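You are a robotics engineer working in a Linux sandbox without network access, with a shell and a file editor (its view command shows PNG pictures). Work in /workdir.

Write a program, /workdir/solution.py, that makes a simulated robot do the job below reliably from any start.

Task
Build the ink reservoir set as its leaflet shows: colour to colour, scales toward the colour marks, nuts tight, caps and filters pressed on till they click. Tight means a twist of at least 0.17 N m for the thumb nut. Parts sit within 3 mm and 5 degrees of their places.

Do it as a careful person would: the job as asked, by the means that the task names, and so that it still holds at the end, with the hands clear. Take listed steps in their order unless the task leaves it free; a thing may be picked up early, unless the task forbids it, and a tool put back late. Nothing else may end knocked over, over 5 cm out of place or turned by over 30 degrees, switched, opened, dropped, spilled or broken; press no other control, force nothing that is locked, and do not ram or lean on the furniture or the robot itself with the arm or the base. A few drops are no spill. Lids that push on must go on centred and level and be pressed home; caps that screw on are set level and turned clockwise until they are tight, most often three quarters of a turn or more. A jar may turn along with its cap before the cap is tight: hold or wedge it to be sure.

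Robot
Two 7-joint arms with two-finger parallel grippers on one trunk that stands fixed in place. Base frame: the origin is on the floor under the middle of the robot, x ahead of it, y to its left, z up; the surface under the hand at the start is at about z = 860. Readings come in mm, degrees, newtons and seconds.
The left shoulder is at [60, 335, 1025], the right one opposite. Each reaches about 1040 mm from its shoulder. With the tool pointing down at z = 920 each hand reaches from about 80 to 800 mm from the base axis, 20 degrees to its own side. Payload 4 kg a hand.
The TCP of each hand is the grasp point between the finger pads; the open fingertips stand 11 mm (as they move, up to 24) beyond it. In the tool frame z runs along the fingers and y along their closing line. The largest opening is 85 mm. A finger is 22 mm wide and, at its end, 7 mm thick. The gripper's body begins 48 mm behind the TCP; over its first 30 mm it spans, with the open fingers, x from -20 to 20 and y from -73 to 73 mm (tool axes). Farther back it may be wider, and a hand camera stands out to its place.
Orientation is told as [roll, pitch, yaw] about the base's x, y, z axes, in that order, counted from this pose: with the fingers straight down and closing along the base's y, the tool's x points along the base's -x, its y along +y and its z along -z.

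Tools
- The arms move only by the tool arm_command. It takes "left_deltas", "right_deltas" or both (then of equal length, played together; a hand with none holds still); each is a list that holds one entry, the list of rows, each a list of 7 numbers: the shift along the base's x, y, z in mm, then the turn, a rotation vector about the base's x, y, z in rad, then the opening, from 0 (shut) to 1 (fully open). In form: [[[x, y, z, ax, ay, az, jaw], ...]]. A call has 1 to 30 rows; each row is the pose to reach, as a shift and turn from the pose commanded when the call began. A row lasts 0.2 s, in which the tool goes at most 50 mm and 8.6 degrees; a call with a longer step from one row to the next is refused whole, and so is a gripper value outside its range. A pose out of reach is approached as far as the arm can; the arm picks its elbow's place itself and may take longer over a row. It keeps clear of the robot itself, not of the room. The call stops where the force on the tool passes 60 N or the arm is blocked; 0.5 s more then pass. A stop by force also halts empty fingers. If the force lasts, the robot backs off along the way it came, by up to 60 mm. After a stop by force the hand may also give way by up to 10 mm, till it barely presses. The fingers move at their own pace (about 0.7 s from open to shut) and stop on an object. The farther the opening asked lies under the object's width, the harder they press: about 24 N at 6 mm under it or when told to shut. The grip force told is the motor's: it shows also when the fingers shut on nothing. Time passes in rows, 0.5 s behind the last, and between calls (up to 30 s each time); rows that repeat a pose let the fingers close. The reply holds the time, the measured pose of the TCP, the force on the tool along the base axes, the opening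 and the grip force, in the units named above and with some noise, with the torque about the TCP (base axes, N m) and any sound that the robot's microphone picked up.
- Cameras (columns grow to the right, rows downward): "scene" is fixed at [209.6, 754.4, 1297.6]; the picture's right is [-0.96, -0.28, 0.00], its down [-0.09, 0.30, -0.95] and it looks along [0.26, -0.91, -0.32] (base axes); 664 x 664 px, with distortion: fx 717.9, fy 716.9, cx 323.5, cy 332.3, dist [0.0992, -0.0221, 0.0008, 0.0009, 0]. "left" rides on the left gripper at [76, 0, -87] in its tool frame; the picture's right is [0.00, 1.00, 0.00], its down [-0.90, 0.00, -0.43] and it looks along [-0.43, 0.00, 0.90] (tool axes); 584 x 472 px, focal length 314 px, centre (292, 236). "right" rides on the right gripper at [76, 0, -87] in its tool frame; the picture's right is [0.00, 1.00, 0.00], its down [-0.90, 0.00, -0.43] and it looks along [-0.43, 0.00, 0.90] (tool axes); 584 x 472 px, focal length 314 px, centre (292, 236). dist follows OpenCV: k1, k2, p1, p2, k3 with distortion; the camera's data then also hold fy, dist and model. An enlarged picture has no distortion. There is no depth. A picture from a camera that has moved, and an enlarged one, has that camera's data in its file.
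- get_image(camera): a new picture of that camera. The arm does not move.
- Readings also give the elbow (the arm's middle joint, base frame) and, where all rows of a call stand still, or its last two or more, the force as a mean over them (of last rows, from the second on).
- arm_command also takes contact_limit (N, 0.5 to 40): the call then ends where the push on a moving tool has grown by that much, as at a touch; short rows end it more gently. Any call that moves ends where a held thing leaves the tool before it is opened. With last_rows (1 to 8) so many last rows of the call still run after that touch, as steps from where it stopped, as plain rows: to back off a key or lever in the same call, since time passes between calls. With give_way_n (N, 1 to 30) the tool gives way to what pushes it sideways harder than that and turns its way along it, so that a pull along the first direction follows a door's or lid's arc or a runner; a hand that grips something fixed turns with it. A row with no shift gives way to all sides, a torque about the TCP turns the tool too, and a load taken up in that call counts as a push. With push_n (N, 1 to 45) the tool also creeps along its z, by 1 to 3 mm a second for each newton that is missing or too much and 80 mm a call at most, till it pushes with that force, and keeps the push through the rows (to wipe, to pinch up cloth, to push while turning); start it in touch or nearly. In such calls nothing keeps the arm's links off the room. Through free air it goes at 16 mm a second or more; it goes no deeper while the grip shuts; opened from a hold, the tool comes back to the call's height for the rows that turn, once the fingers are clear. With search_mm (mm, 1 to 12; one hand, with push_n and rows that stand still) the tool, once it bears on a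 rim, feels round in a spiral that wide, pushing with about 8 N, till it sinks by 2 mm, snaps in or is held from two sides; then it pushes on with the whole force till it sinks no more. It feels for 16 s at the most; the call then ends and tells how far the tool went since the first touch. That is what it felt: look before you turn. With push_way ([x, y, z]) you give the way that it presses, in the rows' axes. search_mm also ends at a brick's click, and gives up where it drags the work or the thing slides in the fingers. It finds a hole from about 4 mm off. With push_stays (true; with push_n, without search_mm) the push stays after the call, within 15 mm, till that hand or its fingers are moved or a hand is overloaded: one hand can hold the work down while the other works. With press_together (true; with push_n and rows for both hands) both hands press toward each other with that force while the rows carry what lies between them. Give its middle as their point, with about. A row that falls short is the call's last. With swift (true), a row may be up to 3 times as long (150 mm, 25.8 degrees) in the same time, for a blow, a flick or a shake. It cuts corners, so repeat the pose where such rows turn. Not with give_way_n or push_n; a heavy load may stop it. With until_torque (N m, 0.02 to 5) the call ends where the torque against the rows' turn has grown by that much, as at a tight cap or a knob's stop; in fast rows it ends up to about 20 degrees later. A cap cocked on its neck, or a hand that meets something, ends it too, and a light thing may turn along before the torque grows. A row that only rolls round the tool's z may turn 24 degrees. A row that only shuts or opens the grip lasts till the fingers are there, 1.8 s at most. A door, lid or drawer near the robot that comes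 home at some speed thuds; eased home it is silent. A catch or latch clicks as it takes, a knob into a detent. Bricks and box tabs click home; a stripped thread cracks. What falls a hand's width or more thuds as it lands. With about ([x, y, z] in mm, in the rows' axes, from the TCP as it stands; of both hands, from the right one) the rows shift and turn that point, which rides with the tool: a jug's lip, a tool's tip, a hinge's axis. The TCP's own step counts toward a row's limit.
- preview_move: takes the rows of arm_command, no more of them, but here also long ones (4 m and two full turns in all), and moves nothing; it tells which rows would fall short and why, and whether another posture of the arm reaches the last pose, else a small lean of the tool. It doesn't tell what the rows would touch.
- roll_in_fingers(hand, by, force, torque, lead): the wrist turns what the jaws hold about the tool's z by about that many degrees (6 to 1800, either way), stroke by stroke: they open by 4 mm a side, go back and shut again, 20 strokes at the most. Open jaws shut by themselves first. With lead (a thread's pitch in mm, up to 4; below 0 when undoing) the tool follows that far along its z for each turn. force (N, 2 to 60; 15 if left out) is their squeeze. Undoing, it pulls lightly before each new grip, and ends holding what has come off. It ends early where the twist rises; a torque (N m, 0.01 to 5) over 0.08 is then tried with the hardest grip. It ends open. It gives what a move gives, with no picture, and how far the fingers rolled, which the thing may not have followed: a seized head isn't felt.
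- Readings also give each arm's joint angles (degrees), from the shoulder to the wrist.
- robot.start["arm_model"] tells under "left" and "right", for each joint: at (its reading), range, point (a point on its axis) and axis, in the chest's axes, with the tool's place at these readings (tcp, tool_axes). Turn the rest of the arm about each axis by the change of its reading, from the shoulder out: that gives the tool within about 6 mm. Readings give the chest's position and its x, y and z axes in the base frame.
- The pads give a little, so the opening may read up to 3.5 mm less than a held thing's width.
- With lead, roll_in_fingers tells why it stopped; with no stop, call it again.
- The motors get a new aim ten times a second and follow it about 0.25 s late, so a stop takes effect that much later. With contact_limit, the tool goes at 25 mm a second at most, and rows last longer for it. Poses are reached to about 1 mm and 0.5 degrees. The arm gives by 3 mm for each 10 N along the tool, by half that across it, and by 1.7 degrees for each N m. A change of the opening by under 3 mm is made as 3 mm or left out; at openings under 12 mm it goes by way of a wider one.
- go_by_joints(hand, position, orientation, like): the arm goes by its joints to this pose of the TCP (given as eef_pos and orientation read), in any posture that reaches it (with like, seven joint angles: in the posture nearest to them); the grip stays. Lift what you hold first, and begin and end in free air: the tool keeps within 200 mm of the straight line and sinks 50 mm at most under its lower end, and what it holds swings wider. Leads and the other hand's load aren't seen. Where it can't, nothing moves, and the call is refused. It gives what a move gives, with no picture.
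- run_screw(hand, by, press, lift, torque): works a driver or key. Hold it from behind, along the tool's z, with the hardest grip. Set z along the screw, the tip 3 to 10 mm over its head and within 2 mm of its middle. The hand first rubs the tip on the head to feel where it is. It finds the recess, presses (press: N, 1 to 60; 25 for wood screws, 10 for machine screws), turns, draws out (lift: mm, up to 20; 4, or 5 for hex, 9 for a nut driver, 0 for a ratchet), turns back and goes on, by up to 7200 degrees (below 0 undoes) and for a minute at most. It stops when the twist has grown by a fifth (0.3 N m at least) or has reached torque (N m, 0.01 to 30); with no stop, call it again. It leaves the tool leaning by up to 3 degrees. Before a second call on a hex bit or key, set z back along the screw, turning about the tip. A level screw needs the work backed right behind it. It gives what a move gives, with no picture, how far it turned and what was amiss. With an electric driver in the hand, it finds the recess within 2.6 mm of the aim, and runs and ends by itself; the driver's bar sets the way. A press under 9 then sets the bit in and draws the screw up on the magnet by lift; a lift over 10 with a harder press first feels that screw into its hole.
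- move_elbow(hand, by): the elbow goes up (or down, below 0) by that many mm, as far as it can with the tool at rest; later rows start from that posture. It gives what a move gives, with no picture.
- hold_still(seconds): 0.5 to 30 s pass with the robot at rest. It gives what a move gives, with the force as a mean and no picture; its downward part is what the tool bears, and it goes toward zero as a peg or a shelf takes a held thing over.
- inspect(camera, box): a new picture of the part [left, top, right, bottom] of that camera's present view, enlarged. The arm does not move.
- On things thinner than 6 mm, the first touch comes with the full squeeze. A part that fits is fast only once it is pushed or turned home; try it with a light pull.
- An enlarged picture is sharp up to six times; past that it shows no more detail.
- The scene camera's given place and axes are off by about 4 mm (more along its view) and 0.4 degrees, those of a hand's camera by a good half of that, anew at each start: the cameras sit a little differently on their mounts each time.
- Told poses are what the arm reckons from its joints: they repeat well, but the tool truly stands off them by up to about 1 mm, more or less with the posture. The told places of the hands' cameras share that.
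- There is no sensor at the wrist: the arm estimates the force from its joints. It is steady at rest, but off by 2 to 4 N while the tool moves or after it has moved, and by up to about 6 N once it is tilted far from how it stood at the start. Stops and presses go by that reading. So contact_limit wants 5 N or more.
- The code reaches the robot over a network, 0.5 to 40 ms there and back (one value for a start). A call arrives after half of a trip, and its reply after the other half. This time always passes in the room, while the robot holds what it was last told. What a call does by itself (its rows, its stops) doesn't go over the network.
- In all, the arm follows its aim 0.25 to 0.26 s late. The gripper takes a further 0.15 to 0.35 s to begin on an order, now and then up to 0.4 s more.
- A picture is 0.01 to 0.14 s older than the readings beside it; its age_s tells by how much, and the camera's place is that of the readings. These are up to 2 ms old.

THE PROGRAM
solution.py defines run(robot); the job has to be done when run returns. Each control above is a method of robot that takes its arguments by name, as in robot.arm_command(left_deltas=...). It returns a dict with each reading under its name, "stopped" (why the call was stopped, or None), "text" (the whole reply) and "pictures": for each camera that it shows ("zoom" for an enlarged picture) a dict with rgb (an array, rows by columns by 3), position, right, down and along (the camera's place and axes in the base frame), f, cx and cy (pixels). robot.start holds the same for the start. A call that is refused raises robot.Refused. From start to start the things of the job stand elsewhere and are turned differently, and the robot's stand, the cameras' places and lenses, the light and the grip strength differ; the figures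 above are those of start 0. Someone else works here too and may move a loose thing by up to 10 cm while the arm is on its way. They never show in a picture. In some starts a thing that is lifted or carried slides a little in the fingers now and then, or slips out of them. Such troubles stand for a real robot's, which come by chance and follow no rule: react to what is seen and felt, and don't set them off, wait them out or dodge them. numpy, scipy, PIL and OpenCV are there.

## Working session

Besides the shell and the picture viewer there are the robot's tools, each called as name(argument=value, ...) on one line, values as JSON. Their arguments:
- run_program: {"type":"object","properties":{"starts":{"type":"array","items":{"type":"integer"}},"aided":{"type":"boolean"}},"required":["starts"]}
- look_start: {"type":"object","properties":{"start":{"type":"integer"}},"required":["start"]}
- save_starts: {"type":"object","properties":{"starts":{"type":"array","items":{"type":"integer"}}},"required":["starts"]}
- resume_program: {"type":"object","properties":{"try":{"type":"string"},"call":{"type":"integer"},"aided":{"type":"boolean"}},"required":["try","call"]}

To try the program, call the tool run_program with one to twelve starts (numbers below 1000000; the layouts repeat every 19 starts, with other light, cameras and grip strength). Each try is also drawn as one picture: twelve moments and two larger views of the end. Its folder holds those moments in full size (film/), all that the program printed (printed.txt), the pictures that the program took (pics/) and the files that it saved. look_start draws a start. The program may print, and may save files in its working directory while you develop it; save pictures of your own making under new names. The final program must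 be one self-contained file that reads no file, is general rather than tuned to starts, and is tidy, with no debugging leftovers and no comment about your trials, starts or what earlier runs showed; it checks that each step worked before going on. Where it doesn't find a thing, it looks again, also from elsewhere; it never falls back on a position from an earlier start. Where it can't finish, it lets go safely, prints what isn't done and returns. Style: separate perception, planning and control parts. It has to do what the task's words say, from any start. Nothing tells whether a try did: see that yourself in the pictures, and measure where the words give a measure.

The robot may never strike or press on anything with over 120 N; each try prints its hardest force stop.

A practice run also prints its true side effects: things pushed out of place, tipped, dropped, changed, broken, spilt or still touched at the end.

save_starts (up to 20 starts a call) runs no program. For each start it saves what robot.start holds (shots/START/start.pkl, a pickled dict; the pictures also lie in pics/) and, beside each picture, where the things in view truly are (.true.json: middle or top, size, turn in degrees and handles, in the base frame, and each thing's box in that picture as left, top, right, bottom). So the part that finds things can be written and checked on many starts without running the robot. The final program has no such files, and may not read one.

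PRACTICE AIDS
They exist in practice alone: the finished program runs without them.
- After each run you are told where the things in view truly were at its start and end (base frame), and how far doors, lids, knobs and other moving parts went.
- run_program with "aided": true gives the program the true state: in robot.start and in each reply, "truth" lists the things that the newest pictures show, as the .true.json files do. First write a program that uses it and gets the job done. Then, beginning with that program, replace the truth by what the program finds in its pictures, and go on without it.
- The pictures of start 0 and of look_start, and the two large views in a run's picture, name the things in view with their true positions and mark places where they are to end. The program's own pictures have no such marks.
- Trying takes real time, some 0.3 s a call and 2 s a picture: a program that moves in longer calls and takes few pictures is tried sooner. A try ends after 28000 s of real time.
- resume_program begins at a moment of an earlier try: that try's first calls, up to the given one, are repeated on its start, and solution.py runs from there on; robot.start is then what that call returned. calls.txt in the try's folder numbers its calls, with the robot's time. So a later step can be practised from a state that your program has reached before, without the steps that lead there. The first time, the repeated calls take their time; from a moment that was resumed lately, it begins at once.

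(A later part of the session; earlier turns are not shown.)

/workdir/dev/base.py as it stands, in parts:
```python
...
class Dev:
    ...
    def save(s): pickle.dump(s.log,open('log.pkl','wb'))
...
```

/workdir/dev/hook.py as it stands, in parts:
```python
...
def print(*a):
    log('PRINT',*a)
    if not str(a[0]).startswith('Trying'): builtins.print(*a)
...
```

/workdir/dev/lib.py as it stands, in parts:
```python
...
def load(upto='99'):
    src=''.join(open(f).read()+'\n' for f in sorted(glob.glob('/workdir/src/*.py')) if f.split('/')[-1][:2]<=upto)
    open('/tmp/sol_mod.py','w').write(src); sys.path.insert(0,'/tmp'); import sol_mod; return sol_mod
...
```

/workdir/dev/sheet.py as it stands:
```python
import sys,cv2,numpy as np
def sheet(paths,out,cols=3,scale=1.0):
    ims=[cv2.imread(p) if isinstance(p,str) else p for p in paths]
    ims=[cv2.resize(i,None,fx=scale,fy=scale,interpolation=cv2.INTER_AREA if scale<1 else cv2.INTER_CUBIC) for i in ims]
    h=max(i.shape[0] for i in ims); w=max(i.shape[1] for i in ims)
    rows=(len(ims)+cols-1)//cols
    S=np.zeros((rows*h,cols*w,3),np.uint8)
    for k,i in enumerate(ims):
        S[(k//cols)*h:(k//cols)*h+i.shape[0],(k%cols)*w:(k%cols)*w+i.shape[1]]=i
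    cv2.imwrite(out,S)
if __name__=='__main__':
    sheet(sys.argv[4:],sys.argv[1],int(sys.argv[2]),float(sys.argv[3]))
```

```bash
cd /workdir && ls runs/045_start109 && ls runs/045_start109/film | head -20 && head -5 runs/045_start109/calls.txt | cut -c1-300; for d in runs/045_*; do echo "$d snaps=$(grep -ci 'snap' $d/calls.txt) torque=$(grep -ci 'torque' $d/calls.txt) thud=$(grep -ci 'thud' $d/calls.txt) left=$(grep -ci 'left the tool' $d/calls.txt)"; done; cat dev/sum.sh
```

```text
calls.txt
film
film.png
pics
printed.txt
solution.py
00_0s.png
01_49s.png
02_86s.png
03_148s.png
04_256s.png
05_384s.png
06_533s.png
07_730s.png
08_953s.png
09_1176s.png
10_1375s.png
11_1590s.png
1 0.1 s get_image
2 2.8 s get_image
3 8.3 s go_by_joints
4 15.2 s go_by_joints
5 20.1 s arm_command
runs/045_start100 snaps=0 torque=0 thud=0 left=0
runs/045_start102 snaps=0 torque=0 thud=0 left=0
runs/045_start104 snaps=0 torque=0 thud=0 left=0
runs/045_start107 snaps=0 torque=0 thud=0 left=0
runs/045_start108 snaps=0 torque=0 thud=0 left=0
runs/045_start109 snaps=0 torque=0 thud=0 left=0
runs/045_start110 snaps=0 torque=0 thud=0 left=0
runs/045_start111 snaps=0 torque=0 thud=0 left=0
runs/045_start112 snaps=0 torque=0 thud=0 left=0
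runs/045_start113 snaps=0 torque=0 thud=0 left=0
runs/045_start95 snaps=0 torque=0 thud=0 left=0
runs/045_start97 snaps=0 torque=0 thud=0 left=0
#!/bin/bash
# sum.sh RUN : per-start digest
for d in /workdir/runs/$(printf %03d $1)_start*; do echo "== ${d##*/} $(grep -h ' END ' $d/log.txt | tr -s ' ') adv=$(grep -c '> advance' $d/log.txt) surv=$(grep -c '> seek' $d/log.txt) aside=$(grep -c '> set_aside' $d/log.txt) press=$(grep -c '> press' $d/log.txt)"; grep -h -E "PRINT|STOP|TXT" $d/log.txt | grep -v "heard: snap$" | grep -v "twist\|torque" | sed -E 's/^ *[0-9]+ +[0-9]+ +//' | cut -c1-110 | sort | uniq -c | sort -rn | head -${2:-6}; done
```

View /workdir/runs/045_start107/film.png

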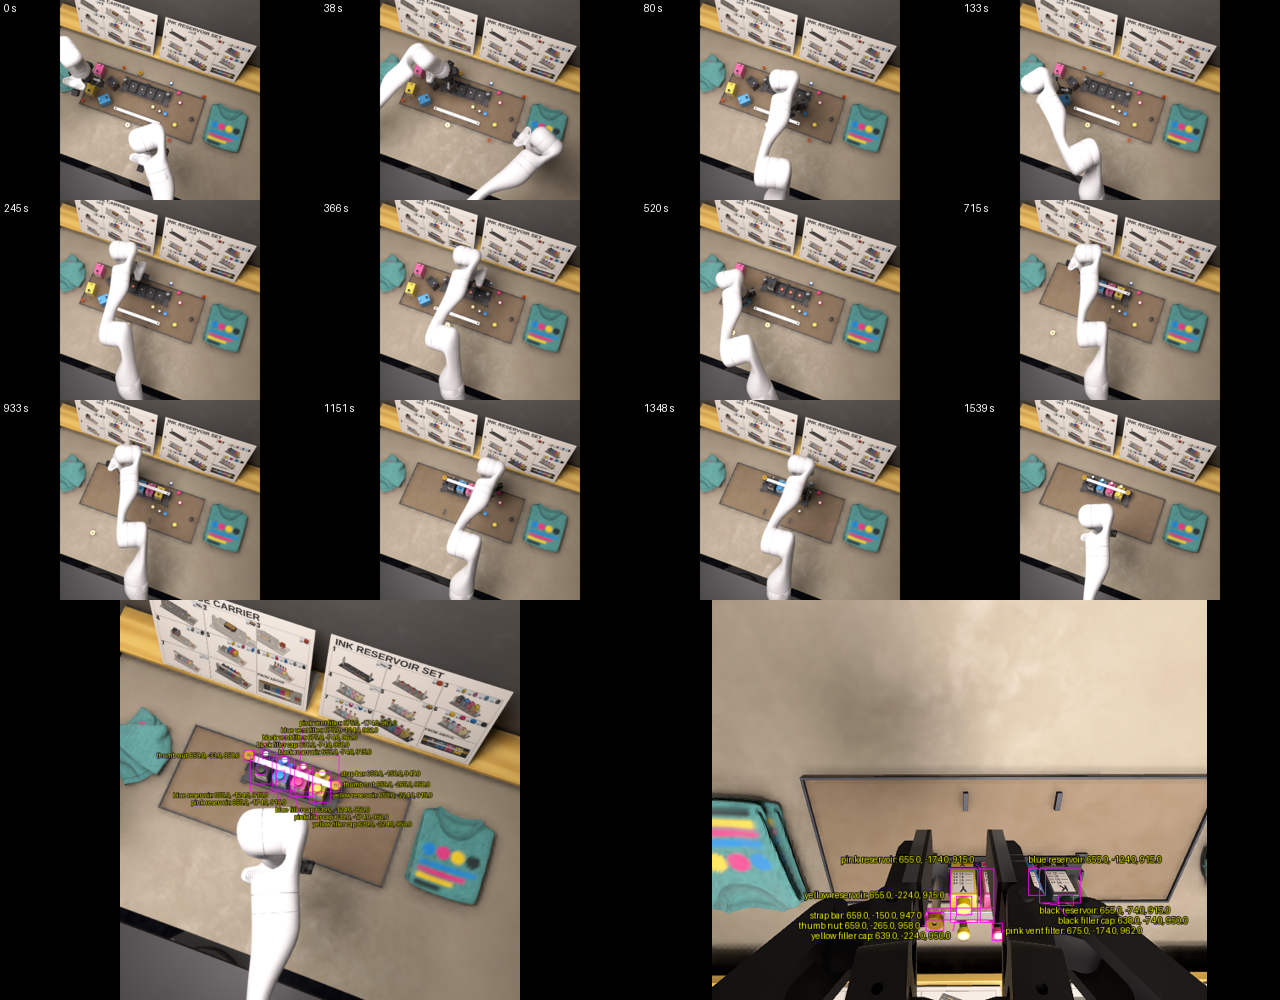

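```bash
cd /workdir && ls runs/045_start109/pics | wc -l && ls runs/045_start109/pics | tail -8 && cat runs/045_start109/pics/$(ls runs/045_start109/pics | grep json | tail -1) | head -c 700; python3 -c "
from PIL import Image
import glob
print(Image.open(sorted(glob.glob('runs/045_start109/film/*'))[-1]).size)"; cat dev/t_nut2.py | head -60
```

```text
498
994_zoom.json
994_zoom.png
996_zoom.json
996_zoom.png
998_zoom.json
998_zoom.png
999_zoom.json
999_zoom.png
{"position": [623.2, -180.0, 1098.0], "right": [-1.0, -0.003, -0.0025], "down": [-0.0034, 0.9634, 0.2681], "along": [0.0015, 0.2681, -0.9634], "f": 808.0, "cx": 288.1, "cy": 149.8, "age_s": 0.131}(640, 400)
import sys,re,glob; sys.path.insert(0,'dev')
from lib import *
S=load('40')
for run in sys.argv[1:]:
    L=recs(run); out=[]
    for line in open(rundir(run)+'/log.txt'):
        m=re.search(r'(identify|check|see_seated).*thumb nut.*?\[([-\d.]+), ([-\d.]+), ([-\d.]+)\]\^.*#(\d+)',line)
        if not m: continue
        i=int(m[5]); r=L[i]; W=recworld(S,r); p=np.array([float(m[k]) for k in (2,3,4)])
        nuts=W.of_kind(S.NUT); nut=min(nuts,key=lambda n:50 if n.pose is None else np.linalg.norm(n.pose[:3,3]-p))
        v=recview(S,r); look=S.look_at(v,nut,p+7*S.UP,W)
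        if m[1]=='see_seated':
            nut.pose=S.frame(p); a=S.see_seated(look,nut); nut.pose=S.frame(p+14*S.UP,pitch=180); b=S.see_seated(look,nut)
            out.append('%d seat %.2f/%.2f r%.1f/%.1f'%(i,a.score,b.score,a.rank,b.rank)); continue
        s=S.settled([look],nut,S.locate([look],nut,v.project(p+7*S.UP),13,W,True),W)
        a=S.refine([look],nut,look.scan(nut.shape,S.frame(p),3).pose,True,W); b=S.refine([look],nut,look.scan(nut.shape,S.frame(p+14*S.UP,pitch=180),3).pose,True,W)
        out.append('%d %s %.2f/%.2f r%.1f/%.1f ^%d'%(i,m[1][:2],a.score,b.score,a.rank,b.rank,S.lean(s.pose) if s.pose is not None else -1))
    print(run,' | '.join(out))
```

```bash
cd /workdir && cat > dev/endsheet.py <<'EOF'
import sys, glob, json, os
import numpy as np
from PIL import Image, ImageDraw
run = sys.argv[1]
OFF = {2:(50,-50),13:(50,-50),12:(50,-100),16:(100,-50)}
tiles = []
for d in sorted(glob.glob(f'/workdir/runs/{run}_start*')):
    start = int(d.split('start')[1]); ox, oy = OFF.get(start % 19, (0, 0))
    files = sorted(glob.glob(d + '/pics/*.json'), key=lambda f: int(os.path.basename(f).split('_')[0]))
    row = []
    for y in (66, -166):
        p = np.array([608 + ox, y + oy, 958.0]); best = None
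        for n, f in enumerate(files):
            if n < 0.6 * len(files): continue
            c = json.load(open(f)); r = p - np.array(c['position'])
            z = r @ c['along']
            if z < 50: continue
            u = c['cx'] + c['f'] * (r @ c['right']) / z; v = c['cy'] + c['f'] * (r @ c['down']) / z
            w, h = Image.open(f[:-5] + '.png').size; m = 20 * c['f'] / z
            side = np.hypot(r[0], r[1]) / np.linalg.norm(r)
            if m < u < w - m and m < v < h - m:
                s = min(m, 90) * (0.2 + side)
                if best is None or s > best[0]: best = (s, f, u, v, m)
        if best:
            _, f, u, v, m = best
            t = Image.open(f[:-5] + '.png').crop((int(u - m), int(v - m), int(u + m), int(v + m))).resize((160, 160), Image.LANCZOS)
        else:
            t = Image.new('RGB', (160, 160))
        ImageDraw.Draw(t).text((2, 2), f'{start} {os.path.basename(best[1])[:4] if best else ""}', fill=(0, 255, 0))
        row.append(t)
    tiles += row
cols = 8
S = Image.new('RGB', (160 * cols, 160 * ((len(tiles) + cols - 1) // cols)))
for i, t in enumerate(tiles): S.paste(t, (160 * (i % cols), 160 * (i // cols)))
S.save('/tmp/nuts.png')
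ims = [Image.open(d + '/film.png').crop((200, 680, 400, 830)).resize((320, 240), Image.LANCZOS) for d in sorted(glob.glob(f'/workdir/runs/{run}_start*'))]
E = Image.new('RGB', (1280, 240 * ((len(ims) + 3) // 4)))
for i, d in enumerate(sorted(glob.glob(f'/workdir/runs/{run}_start*'))):
    t = Image.open(sorted(glob.glob(d + '/film/*'))[-1]); w, h = t.size
    t = t.crop((int(w*.3), int(h*.27), int(w*.72), int(h*.77))).resize((320, 240), Image.LANCZOS)
    ImageDraw.Draw(t).text((2, 2), d.split('start')[1], fill=(0, 255, 0))
    E.paste(t, (320 * (i % 4), 240 * (i // 4)))
E.save('/tmp/ends.png')
EOF
python3 dev/endsheet.py 045
```

```text
(no output)
```

View /tmp/nuts.png

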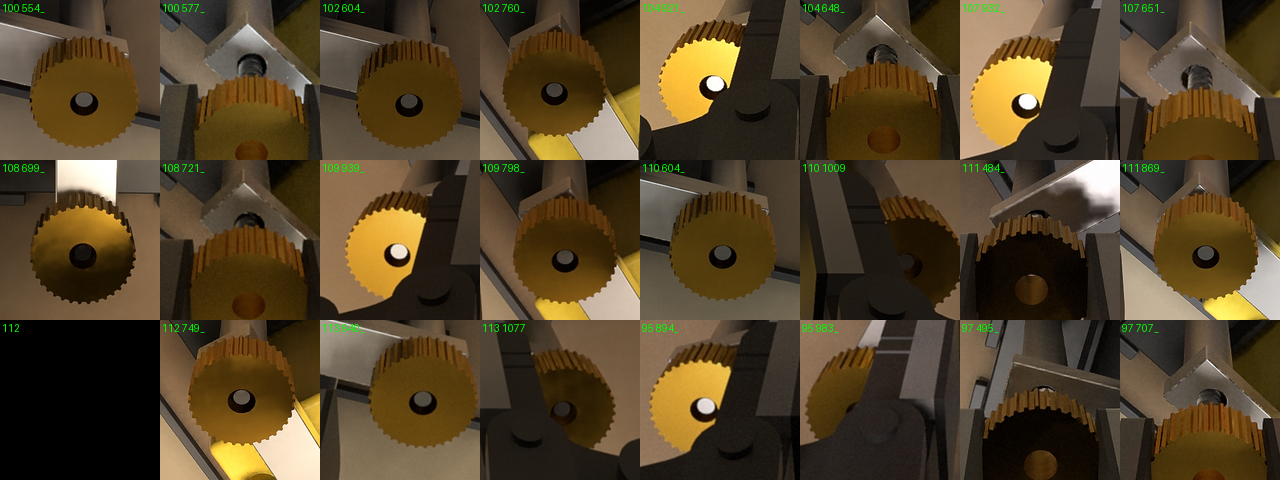

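View /tmp/ends.png

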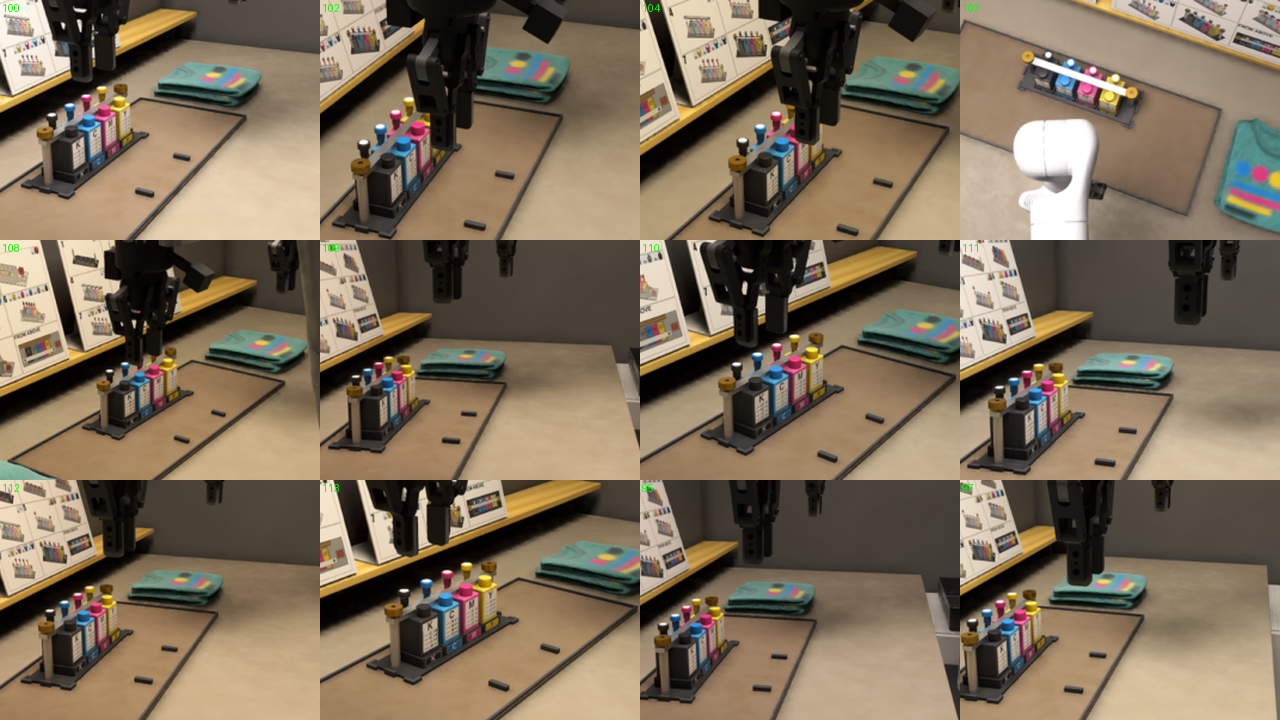

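```bash
cd /workdir && grep -l "strap bar cannot" runs/04[0-5]_*/printed.txt; grep -h "strap bar" runs/04[0-4]_*/printed.txt | sort | uniq -c; grep -n "def best_place" -A32 src/40_planning.py; grep -n "def seat_places" -A22 src/40_planning.py; grep -n "TIGHT_TWIST" src/*.py
```

```text
runs/045_start102/printed.txt
runs/045_start109/printed.txt
runs/045_start95/printed.txt
271:def best_place(part, grip, places, scenery, slack=0.0):
272-    """The cheapest (cost, tool pose) among the places for a part held so, or None."""
273-    rise, options = UP * hover_height(part.kind), []
274-    for extra, pose in places(grip):
275-        cost = stance_cost(grip.side, pose, (grip.width, grip.leaving), rise, scenery, grip.slack + slack)
276-        if cost is not None:
277-            target = moved(pose @ grip.held, UP * part.kind.entry)
278-            options.append((cost + extra + view_cost(shifted(pose, rise), target, scenery.things), pose))
279-    return min(options, key=lambda option: option[0], default=None)
280-
281-
282-def clearing(part, grip, pose):
283-    """The shift that takes the hand from its grip at this pose to where the fingertips are well clear of the part."""
284-    way = -pose[:3, 2] if grip.endwise else UP
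285-    tips = moved(pose, [(x, 0, fingertip(grip.width)) for x in (-11, 11)])
286-    corners = np.concatenate(part.shape.at(part.pose).corners())
287-    return way * ((corners @ way).max() + 10 - (tips @ way).min())
288-
289-
290-def pick_cost(part, grip, pick, scenery, slack=0.0):
291-    if angle_between(pick[:3, 2], -UP) > 66 or abs(pick[2, 1]) > 0.4:
292-        return None
293-    way_out = clearing(part, grip, pick)
294-    cost = stance_cost(grip.side, pick, (grip.width, grip.coming), way_out, scenery, grip.slack + slack)
295-    if cost is None:
296-        return None
297-    top = moved(part.pose, UP * part.kind.size[2])
298-    return cost + view_cost(shifted(pick, way_out), top, scenery.things)
299-
300-
301-def picks(part, side, style, scenery, slack=0.0):
302-    """The ways for this hand to take the part in this style, as (cost, grip, tool pose)."""
303-    for spin, width in grip_spins(part):
380:def seat_places(kind, seat):
381-    """The tool poses that put a held part on its seat."""
382-    spins = range(0, 360, 15) if kind.round else (0,)
383-    return lambda grip: [(0.0, seat @ frame(yaw=spin) @ inverse(grip.held)) for spin in spins]
384-
385-
386-def can_be_righted(pose):
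387-    """Whether some arm could take a part that lies so at the slant needed to turn it up."""
388-    way = heading(pose[:3, 2]) if lean(pose) < 135 else 90
389-    grips = [tool_pose(pose[:3, 3] + 40 * UP, way + back, tilt) for back, tilt in ((0, -45), (180, 45))]
390-    return any(posture(side, grip).spare > 15 for side in SIDES for grip in grips)
391-
392-
393-def resting_turn(grip):
394-    """How a held part is turned when it is set down: as near to upright as the grip allows."""
395-    if grip.rough:
396-        return DOWN @ grip.held
397-    turns = [nudge(np.r_[0, 0, 0, angle * np.round(grip.held[1, :3])]) for angle in (0, 90, -90, 180)]
398-    return next((turn for turn in turns if angle_between((turn @ inverse(grip.held))[:3, 2], -UP) < 68), turns[-1])
399-
400-
401-def resting_places(part, spots, scenery):
402-    """The tool poses that set a held part down at one of the spots."""
src/20_kit.py:165:TIGHT_TWIST = 0.22
src/70_job.py:445:            left = arm.twist(centre, -stroke.arc, sink, TIGHT_TWIST if testing else None)
```

```bash
cd /workdir && cat > dev/strip.py <<'EOF'
import sys, glob, json, os
import numpy as np
from PIL import Image, ImageDraw
d = glob.glob(f'/workdir/runs/{int(sys.argv[1].split(".")[0]):03d}_start{sys.argv[1].split(".")[1]}')[0]
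files = sorted(glob.glob(d + '/pics/*.json'), key=lambda f: int(os.path.basename(f).split('_')[0]))
lo, hi = int(sys.argv[2]), int(sys.argv[3])
sel = [f for f in files if lo <= int(os.path.basename(f).split('_')[0]) <= hi]
if len(sys.argv) > 4 and sys.argv[4] == 'l':
    for f in sel:
        c = json.load(open(f)); print(os.path.basename(f)[:-5], c['position'], round(c['f']))
else:
    cols = int(sys.argv[4]) if len(sys.argv) > 4 else 6; w = 1280 // cols; h = int(w * .8)
    S = Image.new('RGB', (w * cols, h * ((len(sel) + cols - 1) // cols)))
    for i, f in enumerate(sel):
        t = Image.open(f[:-5] + '.png'); t.thumbnail((w, h)); ImageDraw.Draw(t).text((2, 2), os.path.basename(f)[:-5], fill=(0, 255, 0))
        S.paste(t, (w * (i % cols), h * (i // cols)))
    S.save('/tmp/a.png')
EOF
python3 dev/strip.py 45.95 330 470 l | awk '{printf "%s %s%s%s f%s | ", $1,$2,$3,$4,$5} END {print ""}'
```

```text
336_zoom [722.3,110.0,1057.4] f671 | 337_left [722.3,110.0,1057.5] f314 | 344_zoom [722.7,110.3,1009.8] f667 | 346_zoom [722.4,109.8,1041.5] f669 | 348_zoom [629.4,186.0,1146.5] f671 | 350_zoom [603.9,118.5,1136.2] f671 | 352_zoom [604.0,119.2,1040.1] f671 | 353_zoom [604.0,119.2,1040.0] f559 | 363_zoom [603.4,122.1,1060.6] f672 | 370_zoom [460.9,26.9,1003.4] f314 | 371_right [460.9,26.9,1003.5] f314 | 379_zoom [460.1,24.9,987.1] f314 | 381_zoom [460.2,25.0,1075.3] f314 | 385_zoom [354.7,106.5,1016.4] f314 | 387_zoom [354.4,107.2,1008.7] f314 | 389_zoom [354.2,106.8,1016.6] f314 | 391_zoom [352.8,107.0,1008.6] f314 | 399_zoom [354.3,105.5,999.9] f314 | 407_zoom [355.3,-36.5,989.3] f314 | 408_right [355.3,-36.5,989.3] f314 | 415_zoom [354.6,-35.2,973.7] f314 | 417_zoom [354.1,-35.6,1045.3] f314 | 419_zoom [607.9,-126.1,1093.4] f314 | 421_zoom [607.0,-125.2,1086.8] f314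 | 423_zoom [607.2,-124.9,1095.3] f314 | 425_zoom [606.6,-124.6,1094.8] f314 | 427_zoom [607.8,-124.2,1088.0] f314 | 428_zoom [607.9,-124.3,1088.4] f446 | 437_zoom [606.8,-123.8,1074.3] f314 | 443_zoom [741.9,-265.0,1008.5] f1019 | 444_right [741.9,-264.9,1008.6] f314 | 445_zoom [741.9,-265.0,1008.6] f1008 | 450_zoom [743.0,-262.9,988.1] f1167 | 452_zoom [742.6,-262.9,1083.4] f1161 | 454_zoom [663.4,65.7,1107.9] f1167 | 456_zoom [664.7,65.5,1099.2] f1167 | 457_zoom [664.6,65.6,1099.3] f756 | 464_zoom [662.5,65.7,1106.1] f1022 | 470_zoom [682.6,65.9,1093.2] f1013 | 
```

```bash
cd /workdir && python3 dev/strip.py 45.95 370 437 5 && grep -l "strap bar" runs/0*/printed.txt | head -20; grep -n "def fit_held" -A45 src/35_finding.py
```

```text
runs/003_start0/printed.txt
runs/009_start0/printed.txt
runs/010_start0/printed.txt
runs/018_start0/printed.txt
runs/019_start0/printed.txt
runs/024_start3/printed.txt
runs/025_start10/printed.txt
runs/028_start12/printed.txt
runs/028_start15/printed.txt
runs/028_start16/printed.txt
runs/028_start6/printed.txt
runs/029_start10/printed.txt
runs/029_start16/printed.txt
runs/029_start6/printed.txt
runs/033_start21/printed.txt
runs/033_start27/printed.txt
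runs/033_start33/printed.txt
runs/034_start23/printed.txt
runs/045_start102/printed.txt
runs/045_start109/printed.txt
352:def fit_held(view, part, tool, width, lifted):
353-    """The pose of the held part in the tool's frame, as a sighting.
354-
355-    One picture hardly tells depth. So the part may have slid either downward or sideways but
356-    not both: by preference downward once it is lifted, and sideways before. A reservoir hangs
357-    steadily and its sides mirror other things, so its colour counts little and a swing is doubted.
358-    """
359-    shape, start, closing = part.shape, tool @ part.grip.held, tool[:3, 1]
360-    if part.kind is SEAL:
361-        shape = Shape(shape.poses, shape.half * [1, min(width / SEAL.size[1], 1), 1], shape.round, shape.paints)
362-    down = unit(closing * closing[2] - UP)
363-    pivot = pad_contact(part, part.grip.held, width)
364-    look, hangs = Look(view, start[:3, 3], 0.5 if part.kind.round else 1.0), part.kind is RESERVOIR
365-
366-    def fit(pose, freedom, weight):
367-        found = look.fit(shape, pose, freedom, part.kind.crisp, 0.15 if hangs else 0.65, pivot=pivot,
368-                         axes=np.transpose([np.cross(closing, down), closing, down]))
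369-        held = inverse(tool) @ found.pose
370-        return UNSEEN if pad_contact(part, held, width) is None else Sighting(found.score, weight * found.rank, held)
371-
372-    def likeliest(slides, pitches, reach):
373-        centre = start[:3, 3] if pivot is None else moved(start, pivot)
374-        slips = [frame(centre + down * slide) @ nudge(np.r_[0, 0, 0, pitch * closing]) @ frame(-centre) @ start
375-                 for slide, pitch in product(slides, pitches)]
376-        return sorted(((look.scan(shape, slip, reach), slip) for slip in slips), key=lambda pair: -pair[0].rank)[:3]
377-
378-    def search(slid, pitches, turns, weight):
379-        if slid:
380-            return [fit(slip, (0, 0.4, 2, *turns), weight) for _, slip in likeliest(range(-4, 15, 2), pitches, 1.5)]
381-        return [fit(scan.pose, (2, 0.6, 0, *turns), weight) for scan, _ in likeliest((0,), pitches, 7)]
382-
383-    shifts = (0, 0.4, 2) if lifted else (2, 0.6, 0)
384-    slight, loose = (0.3, 0 if part.kind.round else 3, 0), (8 if part.kind is SEAL else 0.3, 8, 0)
385-    best = fit(start, (*shifts, *slight), 1)
386-    if best.score < 0.75:
387-        best = best_of(best, fit(start, (*shifts, *loose), 0.85),
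388-                       *search(lifted, (0, -4, 4) if hangs else (0,), slight, 0.95))
389-    if best.score < (0.42 if hangs else 0.55):
390-        pitches = (0, -10, 10, -20, 20, -32, 32, -45, 45)
391-        best = best_of(best, *search(True, pitches, loose, 0.8), *search(False, pitches, loose, 0.8))
392-    return best
```

View /tmp/a.png

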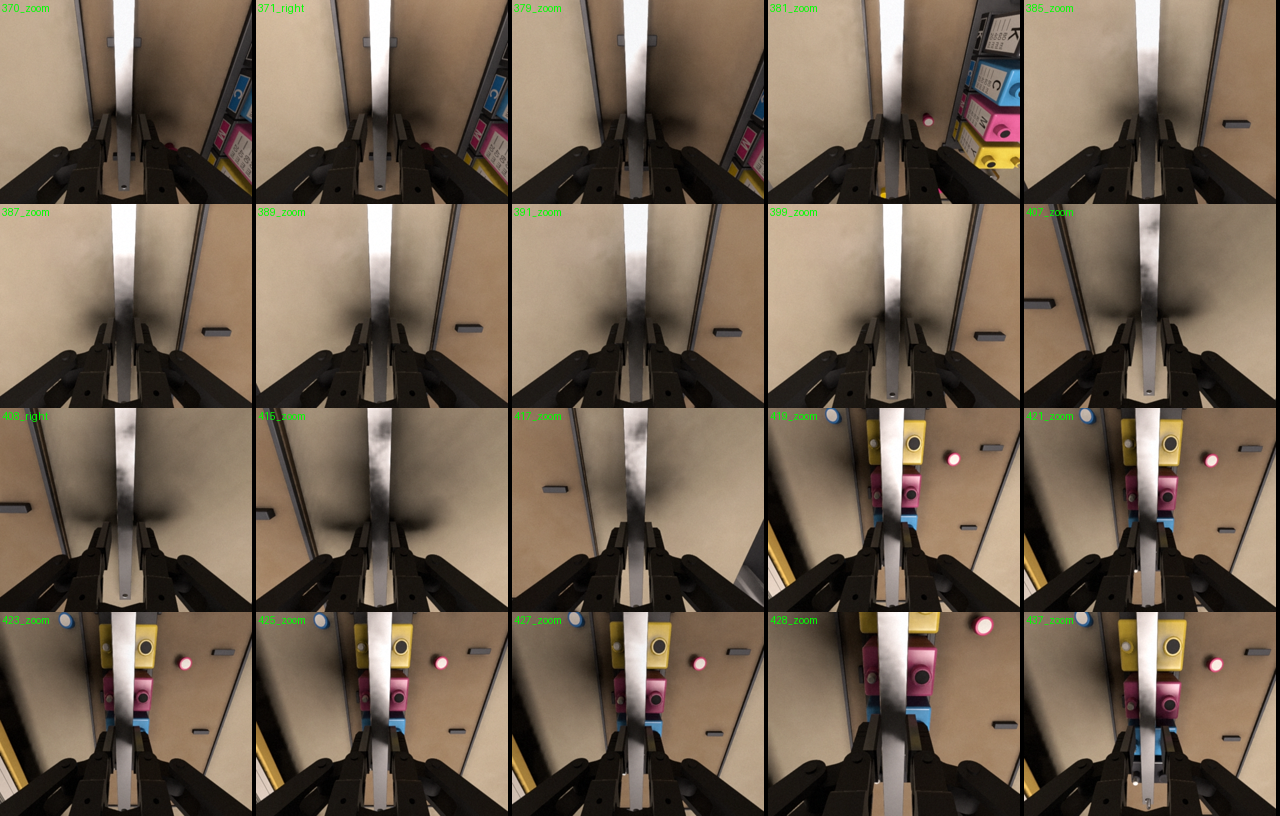

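```bash
cd /workdir && python3 - <<'EOF'
from PIL import Image, ImageDraw
d='runs/045_start95/pics/'
names=['379_zoom','381_zoom','385_zoom','387_zoom','415_zoom','417_zoom','419_zoom','421_zoom','423_zoom','425_zoom']
S=Image.new('RGB',(1280,944))
for i,n in enumerate(names):
    t=Image.open(d+n+'.png'); w,h=t.size
    t=t.crop((w//2-128,0,w//2+128,h)); ImageDraw.Draw(t).text((2,2),n,fill=(0,255,0))
    S.paste(t,(256*(i%5),472*(i//5)))
S.save('/tmp/a.png'); print(w,h)
EOF
cat dev/lib.py; grep -n "BAR" src/*.py | head -40
```

```text
584 472
import glob,pickle,sys,numpy as np,cv2
sys.path.insert(0,'/workdir/dev')
from sheet import sheet
def load(upto='99'):
    src=''.join(open(f).read()+'\n' for f in sorted(glob.glob('/workdir/src/*.py')) if f.split('/')[-1][:2]<=upto)
    open('/tmp/sol_mod.py','w').write(src); sys.path.insert(0,'/tmp'); import sol_mod; return sol_mod
def mkview(S,p,mount=np.eye(4),hand=None):
    cam=np.eye(4); cam[:3,:3]=S.Rotation.from_matrix(np.stack([p['right'],p['down'],p['along']],1)).as_matrix(); cam[:3,3]=p['position']
    return S.View(cv2.GaussianBlur(p['rgb'].astype(np.float32),(0,0),0.7),cam@mount,p['f'],(p['cx']-.5,p['cy']-.5),hand or S.NOTHING)
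def draw(S,view,shape,others=None,im=None,col=(0,255,0),spacing=1.):
    if im is None: im=np.clip(view.image[:,:,::-1],0,255).astype(np.uint8).copy()
    _,px,_=view.among(others or S.NOTHING).outline(shape,spacing)
    for u in px: cv2.circle(im,tuple(np.round(u*16).astype(int)),12,col,-1,cv2.LINE_AA,4)
    return im
def recview(S,r):
    tool=r['tool']
    return S.View(r['image'].astype(np.float32)*r['gains'],r['camera'],r['focal'],r['centre'],S.finger_shape(int(round(max(r['width'],0)))).at(tool))
def show(L,idx,cols=4,scale=.5,out='/tmp/a.png'):
    ims=[]
    for i in idx:
        im=L[i]['image'][:,:,::-1].copy(); cv2.putText(im,str(i),(5,40),0,1.3,(0,255,0),3); ims.append(im)
    sheet(ims,out,cols,scale)
def rundir(run):
    a=str(run).split('.')+['0']; return '/workdir/runs/%03d_start%s'%(int(a[0]),a[1])
def recs(run):
    L=pickle.load(open(rundir(run)+'/log.pkl','rb'))
    class R(dict):
        def __missing__(s,k):
            s['image']=cv2.imdecode(s['jpg'],1)[:,:,::-1].copy(); return s['image']
    return [R(r) for r in L]
def recworld(S,r):
    W=S.World(r['carrier']); W.tray=r['tray']; W.bays=r['bays']
    for p,(pose,grip,slot,fast) in zip(W.parts,r['parts']): p.pose,p.grip,p.slot,p.fast=pose,grip and S.Grip(*grip),slot,fast
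    return W
def mkbuilder(S,W):
    class A: pass
    B=S.Builder.__new__(S.Builder); B.world=W; B.arms={}; B.attempts=S.Counter(); B.last_seen={}
    for s in S.SIDES:
        a=A(); a.side=s; a.pose=S.tool_pose((360,470*S.SIDES[s],1100),100*S.SIDES[s]); B.arms[s]=a; B.arm=a
    return B
src/20_kit.py:11:SHOULDER, BAR_TOP, STUD_TIP = 72.0, 80.0, 92.0
src/20_kit.py:17:BAR_RESTS_X, BAR_RESTS_TOP = -143.0, 3.0
src/20_kit.py:46:                   box(BAR_RESTS_X + np.array([-15, 15]), side * np.array([66, 74]), (TRAY_FLOOR, BAR_RESTS_TOP)),
src/20_kit.py:122:BAR = Kind("strap bar", build_bar, (16, 252, 8), (0, 8), (6.5, 5.5, 4.5, 3.5), 20, 10, False, reversible=True)
src/20_kit.py:127:STAGES = ((SEAL, INKS), (RESERVOIR, INKS), (BAR, (0,)), (NUT, (0, 1)), (CAP, INKS), (FILTER, INKS))
src/25_world.py:12:        self.parts = ([Part(SEAL, "orange") for _ in BAYS] + [Part(BAR, "pale")] + [Part(NUT, "brass") for _ in POSTS]
src/25_world.py:67:        tops = [TRAY_FLOOR, TABLE_TOP, 0.0, BAR_RESTS_TOP]
src/25_world.py:69:            tops += [SHOULDER, BAR_TOP]
src/25_world.py:99:        if kind is BAR:
src/25_world.py:102:            return self.carrier @ frame((*POSTS[slot], BAR_TOP + THREAD))
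src/35_finding.py:196:    if kind is BAR:
src/35_finding.py:225:    freedom = (3, 3, 0, 0, 0, spin) if square else (3, 3, 2.5, 8, 8 * (part.kind is not BAR), spin)
src/35_finding.py:226:    axes = pose[:3, :3] if part.kind is BAR and not square else None
src/35_finding.py:246:        if level < world.carrier[2, 3] - 1 or part.kind is BAR or world.has_surface(foot, without=[part]):
src/40_planning.py:413:                unturned = abs(wrapped(spin)) / 45 if part.kind is BAR else 0
src/60_bench.py:170:                wanted = [part for part in world.missing() if part.kind is not BAR and (part.kind is RESERVOIR) == large
src/60_bench.py:209:        rests, eyes = moved(self.world.tray, (BAR_RESTS_X, 0, BAR_RESTS_TOP + 4)), []
src/60_bench.py:221:        height = BAR_TOP if all(reservoir.fitted for reservoir in world.of_kind(RESERVOIR)) else 6
src/60_bench.py:252:        self.find_bar(*world.of_kind(BAR))
src/60_bench.py:256:        self.look_over(world.tray[:3, 3], eyes, lambda: all(part.kind is BAR for part in world.missing()))
src/60_bench.py:263:        if part.kind is BAR:
```

View /tmp/a.png

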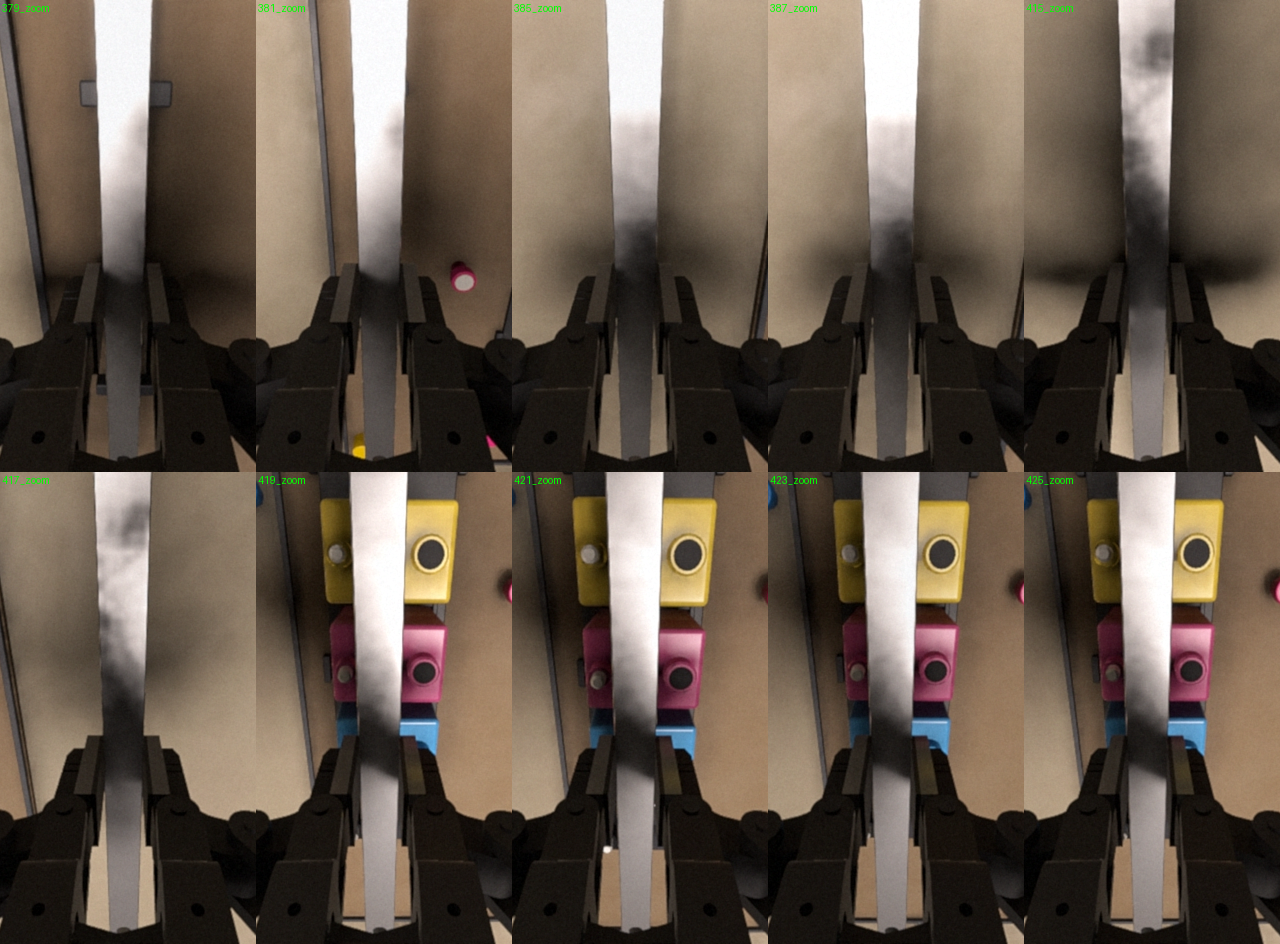

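```bash
cd /workdir && for d in runs/04[1-4]_start*; do echo "== ${d##*/}"; grep -h "fit_held\|see_held" $d/log.txt | grep "strap bar" | cut -c1-170; done 2>/dev/null | head -60; cat dev/hook.py | sed -n 1,140p
```

```text
== 041_start66
== 042_start66
== 043_start59
 422  731    fit_held strap bar -> S0.64 [-0.2, 0.6, 26.8]^0.1  w16.0 #151 
 424  732    fit_held strap bar -> S0.56 [-0.3, 0.7, 28.6]^1.0  w16.0 #152 
 426  735    fit_held strap bar -> S0.68 [-0.2, 0.7, 30.8]^0.4  w16.0 #153 
 428  736    fit_held strap bar -> S0.72 [0.0, 0.4, 31.8]^1.9  w16.0 #154 
 430  737    fit_held strap bar -> S0.72 [0.0, 0.8, 31.6]^2.1  w16.0 #155 
 432  738    fit_held strap bar -> S0.75 [0.0, 0.6, 31.6]^1.9  w16.0 #156 
== 043_start63
 412  702    fit_held strap bar -> S0.57 [0.5, -0.1, 26.8]^0.2  w16.1 #149 
 414  704    fit_held strap bar -> S0.58 [0.5, 0.1, 29.8]^0.6  w16.1 #150 (3.5s)
 416  706    fit_held strap bar -> S0.70 [0.7, -0.0, 31.4]^1.8  w16.1 #151 
 418  708    fit_held strap bar -> S0.70 [0.7, 0.2, 31.3]^1.9  w16.1 #152 (3.1s)
 420  709    fit_held strap bar -> S0.66 [0.7, 0.2, 31.0]^1.8  w16.1 #153 
 422  710    fit_held strap bar -> S0.70 [0.7, -0.0, 30.9]^1.9  w16.1 #154 (3.5s)
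== 043_start64
 415  683    fit_held strap bar -> S0.67 [0.4, -0.4, 26.8]^1.0  w16.1 #162 
 417  685    fit_held strap bar -> S0.72 [0.4, 0.1, 31.3]^0.9  w16.1 #163 
 419  688    fit_held strap bar -> S0.72 [0.4, 0.0, 30.6]^1.1  w16.1 #164 
 421  689    fit_held strap bar -> S0.73 [0.4, -0.3, 30.0]^1.4  w16.1 #165 
== 043_start65
 406  616    fit_held strap bar -> S0.69 [-0.5, -0.2, 26.8]^0.1  w16.0 #143 
 408  618    fit_held strap bar -> S0.63 [-0.4, 0.0, 29.3]^0.5  w16.0 #144 
 410  621    fit_held strap bar -> S0.66 [-0.4, -0.2, 29.3]^0.5  w16.0 #145 
 412  622    fit_held strap bar -> S0.66 [-0.4, -0.4, 29.2]^0.6  w16.0 #146 
== 043_start67
 360  704    fit_held strap bar -> S0.63 [0.3, -0.3, 26.8]^0.0  w16.0 #132 
 362  706    fit_held strap bar -> S0.65 [0.4, -0.2, 30.4]^0.3  w16.0 #133 
 364  709    fit_held strap bar -> S0.65 [0.4, -0.2, 29.7]^0.9  w16.0 #134 
 366  710    fit_held strap bar -> S0.66 [0.4, -0.2, 29.2]^1.0  w16.0 #135 
 368  712    fit_held strap bar -> S0.67 [0.4, -0.1, 29.6]^0.9  w16.0 #136 
 370  713    fit_held strap bar -> S0.68 [0.4, 0.4, 29.8]^0.9  w16.0 #137 
 372  714    fit_held strap bar -> S0.69 [0.4, -0.0, 29.2]^0.9  w16.0 #138 
== 043_start68
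 360  659    fit_held strap bar -> S0.58 [-0.3, -0.3, 26.8]^0.2  w16.0 #134 
 362  661    fit_held strap bar -> S0.63 [-0.1, -0.4, 31.5]^1.2  w16.0 #135 
 364  663    fit_held strap bar -> S0.67 [0.0, -0.4, 29.7]^2.2  w16.0 #136 
 366  664    fit_held strap bar -> S0.68 [0.0, -0.5, 28.8]^2.5  w16.0 #137 
 368  666    fit_held strap bar -> S0.69 [0.0, -0.3, 28.7]^2.8  w16.0 #138 
== 043_start69
 443  816    fit_held strap bar -> S0.52 [0.6, -0.1, 27.8]^0.5  w16.0 #158 
 445  818    fit_held strap bar -> S0.58 [0.5, -0.1, 28.6]^0.7  w16.0 #159 
 447  821    fit_held strap bar -> S0.58 [0.7, -0.0, 30.7]^0.4  w16.0 #160 
 449  822    fit_held strap bar -> S0.57 [0.7, 0.1, 29.9]^0.8  w16.0 #161 
 451  823    fit_held strap bar -> S0.61 [0.7, -0.1, 29.8]^0.8  w16.0 #162 
 453  824    fit_held strap bar -> S0.61 [0.8, -0.1, 29.8]^1.0  w16.0 #163 
== 043_start70
 443  855    fit_held strap bar -> S0.77 [-1.0, 0.1, 26.8]^0.0  w16.1 #165 
 445  856    fit_held strap bar -> S0.69 [-1.1, 0.0, 28.3]^0.7  w16.1 #166 
 447  859    fit_held strap bar -> S0.74 [-1.1, -0.0, 28.4]^0.6  w16.1 #167 
 449  860    fit_held strap bar -> S0.74 [-1.1, 0.1, 27.9]^0.6  w16.1 #168 
== 043_start72
 402  753    fit_held strap bar -> S0.56 [1.1, 0.1, 26.8]^0.2  w16.0 #141 
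 404  754    fit_held strap bar -> S0.59 [1.1, 0.2, 28.7]^0.2  w16.0 #142 
 406  756    fit_held strap bar -> S0.58 [1.1, 0.2, 28.3]^0.1  w16.0 #143 
 408  758    fit_held strap bar -> S0.59 [1.1, 0.1, 28.0]^0.4  w16.0 #144 
== 043_start73
 446  805    fit_held strap bar -> S0.83 [-4.7, -0.3, 28.5]^19.6  w16.0 #152 
 448  807    fit_held strap bar -> S0.78 [-5.0, -0.0, 29.3]^20.3  w16.0 #153 
import pickle,time,traceback,functools,builtins,os
LOG=open('log.txt','w'); T0=time.time(); NOW=[0.,0]; TRUTH={}; RECS=[]; STACK=[]; STATE={}; JOINTS=[]
def log(*a): builtins.print('%4d %4.0f'%(NOW[1],NOW[0]),'  '*len(STACK),*a,file=LOG,flush=True)
def print(*a):
    log('PRINT',*a)
    if not str(a[0]).startswith('Trying'): builtins.print(*a)
def fmt(v):
    if isinstance(v,Sighting): return 'S%.2f %s'%(v.score,fmt(v.pose))
    if isinstance(v,Fit): return 'F%.2f %s'%(v.support,fmt(v.pose))
    if isinstance(v,Transfer): return 'T%.1f %s held%s pick%s place%s'%(v.cost,v.grip.side,fmt(v.grip.held),coordinates(v.grip.side,v.pick).round().astype(int).tolist(),coordinates(v.grip.side,v.place).round().astype(int).tolist())
    if isinstance(v,np.ndarray) and v.shape==(4,4): return '%s^%.1f'%(v[:3,3].round(1).tolist(),min(lean(v),180-lean(v)))
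    if isinstance(v,np.ndarray): return str(v.round(1).tolist())
    if isinstance(v,(float,np.floating)): return '%.1f'%v
    if isinstance(v,str): return v[:50]
    if isinstance(v,Kind): return v.name
    if isinstance(v,(Part,str,int,bool,np.bool_)) or v is None: return str(v)
    if isinstance(v,(list,tuple)) and len(v)<4 and not hasattr(v,'_fields'): return '['+','.join(map(fmt,v))+']'
    return '.'
class Spy:
    def __init__(s,r): s.r=r; s.start=r.start; s.Refused=r.Refused
    def __getattr__(s,n):
        f=getattr(s.r,n)
        def g(**k):
            reply=f(**k); NOW[1]+=1; NOW[0]=reply.get('time_s',NOW[0]); STATE['reply']=reply
            if reply.get('truth'): STATE['truth']=reply['truth']
            for sd in SIDES:
                if sd+'_joint angles' in reply and sd+'_deltas' in k:
                    j=reply[sd+'_joint angles']; JOINTS.append((NOW[1],sd,j,reply[sd+'_eef_pos'],reply[sd+'_orientation']))
            for l in reply['text'].splitlines():
                if l.startswith('heard') or 'short' in l or 'reach' in l: log('TXT',l[:160])
            if reply.get('stopped') and 'changed by as much' not in reply['stopped']: log('STOP',reply['stopped'].split('; the comm')[0][:140])
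            return reply
        return g
def terr(part,pose=None):
    pose=part.pose if pose is None else pose
    ts=[t for t in STATE.get('truth',[]) if t['name']==str(part)]
    if pose is None or not ts: return ''
    c=np.concatenate(part.shape.at(pose).corners()); m=(c.min(0)+c.max(0))/2
    t=min(ts,key=lambda t:np.linalg.norm(m-t['centre'])); e=m-t['centre']
    return 'err%s tilt%s%s'%(e.round(1).tolist(),t['tilt'],' BAD' if np.abs(e).max()>3.2 else '')
def wrap(owner,name,enter=False,after=None):
    f=getattr(owner,name) if owner else globals()[name]
    def g(*a,**k):
        t=time.time(); args=' '.join(x for x in map(fmt,a[:2] if name in('fit_held','identify') else a) if x!='.')
        if enter: log('>',name,args)
        STACK.append(name)
        try: r=f(*a,**k)
        finally: STACK.pop()
        extra=after(a,r) if after else ''
        if not enter: log(name,args,'->',fmt(r),extra,'(%.1fs)'%(time.time()-t) if time.time()-t>3 else '')
        return r
    setattr(owner,name,g) if owner else globals().__setitem__(name,g)
for n in 'advance put_down set_aside free survey seek comb tighten press'.split(): wrap(Builder,n,True)
wrap(Builder,'plan'); wrap(Builder,'align'); wrap(Builder,'calibrate')
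wrap(Builder,'check',after=lambda a,r:'%s n%d %s #%d'%(fmt(a[1].pose),len(a[1].views),terr(a[1]),len(RECS)-1))
wrap(Builder,'identify',after=lambda a,r:' '.join('%s %s %s'%(p,fmt(p.pose),terr(p)) for p in a[2] if p.pose is not None)+' #%d'%(len(RECS)-1))
wrap(None,'fit_held',after=lambda a,r:'%s w%.1f #%d'%(terr(a[1],a[2]@r.pose),STATE['B'].arm.width,len(RECS)-1))
wrap(None,'see_seated',after=lambda a,r:'%s #%d'%(terr(a[1],r.pose),len(RECS)-1))
wrap(Builder,'turn',after=lambda a,r:'%s arc%d at%s'%(a[2].side,a[2].arc,fmt(a[0].arm.pose)))
for n in "feel push".split(): wrap(Arm,n,after=lambda a,r:'at%s w%.1f F%s T%s'%(fmt(a[0].pose),a[0].width,STATE['reply'][a[0].side+'_wrist_force'][2],STATE['reply'][a[0].side+'_ft_torque'][2]))
_pic=Arm.picture
def pic(self,*a):
    v=_pic(self,*a); B=STATE['B']
    im=cv2.imencode('.jpg',np.clip(v.image/self.gains,0,255).round().astype(np.uint8)[:,:,::-1],[cv2.IMWRITE_JPEG_QUALITY,96,cv2.IMWRITE_JPEG_SAMPLING_FACTOR,cv2.IMWRITE_JPEG_SAMPLING_FACTOR_444])[1]
    RECS.append(dict(side=self.side,args=a,jpg=im,gains=self.gains,camera=v.camera,focal=v.focal,centre=v.centre,tool=self.pose,width=self.width,stack=list(STACK),truth=STATE.get('truth'),call=NOW[1],
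        carrier=B.world.carrier,tray=B.world.tray,bays=B.world.bays,parts=[(p.pose,p.grip and tuple(p.grip),p.slot,p.fast) for p in B.world.parts])); return v
Arm.picture=pic
_init=Builder.__init__
def init(self,robot): STATE['B']=self; _init(self,robot)
Builder.__init__=init
SNAPS={}
_recover=Builder.recover
def recover(self):
    W=self.world
    if time.time()-T0>(1200 if 'RESUME' in globals() else 7000): raise RuntimeError('dev time limit')
    SNAPS[NOW[1]]=pickle.dumps(dict(carrier=W.carrier,tray=W.tray,bays=W.bays,parts=[(p.pose,p.grip and tuple(p.grip),p.slot,p.fast) for p in W.parts],
        arms={s:(a.opening,a.mount,a.bias,a.gains) for s,a in self.arms.items()},side=self.arm.side))
    _recover(self)
Builder.recover=recover
def restore(self):
    d=pickle.loads(RESUME); W=self.world=World(d['carrier']); W.tray=d['tray']; W.bays=d['bays']
    for p,(pose,grip,slot,fast) in zip(W.parts,d['parts']): p.pose,p.grip,p.slot,p.fast=pose,grip and Grip(*grip),slot,fast
    for s,a in self.arms.items(): a.opening,a.mount,a.bias,a.gains=d['arms'][s]; a._read(a.robot.start); a.stalled=False
    self.arm=self.arms[d['side']]
if 'RESUME' in globals(): Builder.get_to_know=restore
_run=run
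def run(robot):
    global T0; T0=time.time()
    try: _run(Spy(robot))
    except Exception: log(traceback.format_exc()); builtins.print('CRASH',traceback.format_exc()[-600:])
    log('END real %.0f s'%(time.time()-T0))
    pickle.dump(JOINTS,open('joints.pkl','wb'))
    log('JOINTS',[(sd,np.array([j[2] for j in JOINTS if j[1]==sd]+[[0]*7]).min(0).round().tolist(),np.array([j[2] for j in JOINTS if j[1]==sd]+[[0]*7]).max(0).round().tolist()) for sd in SIDES])
    pickle.dump(RECS,open('log.pkl','wb')); pickle.dump(SNAPS,open('snaps.pkl','wb'))
```

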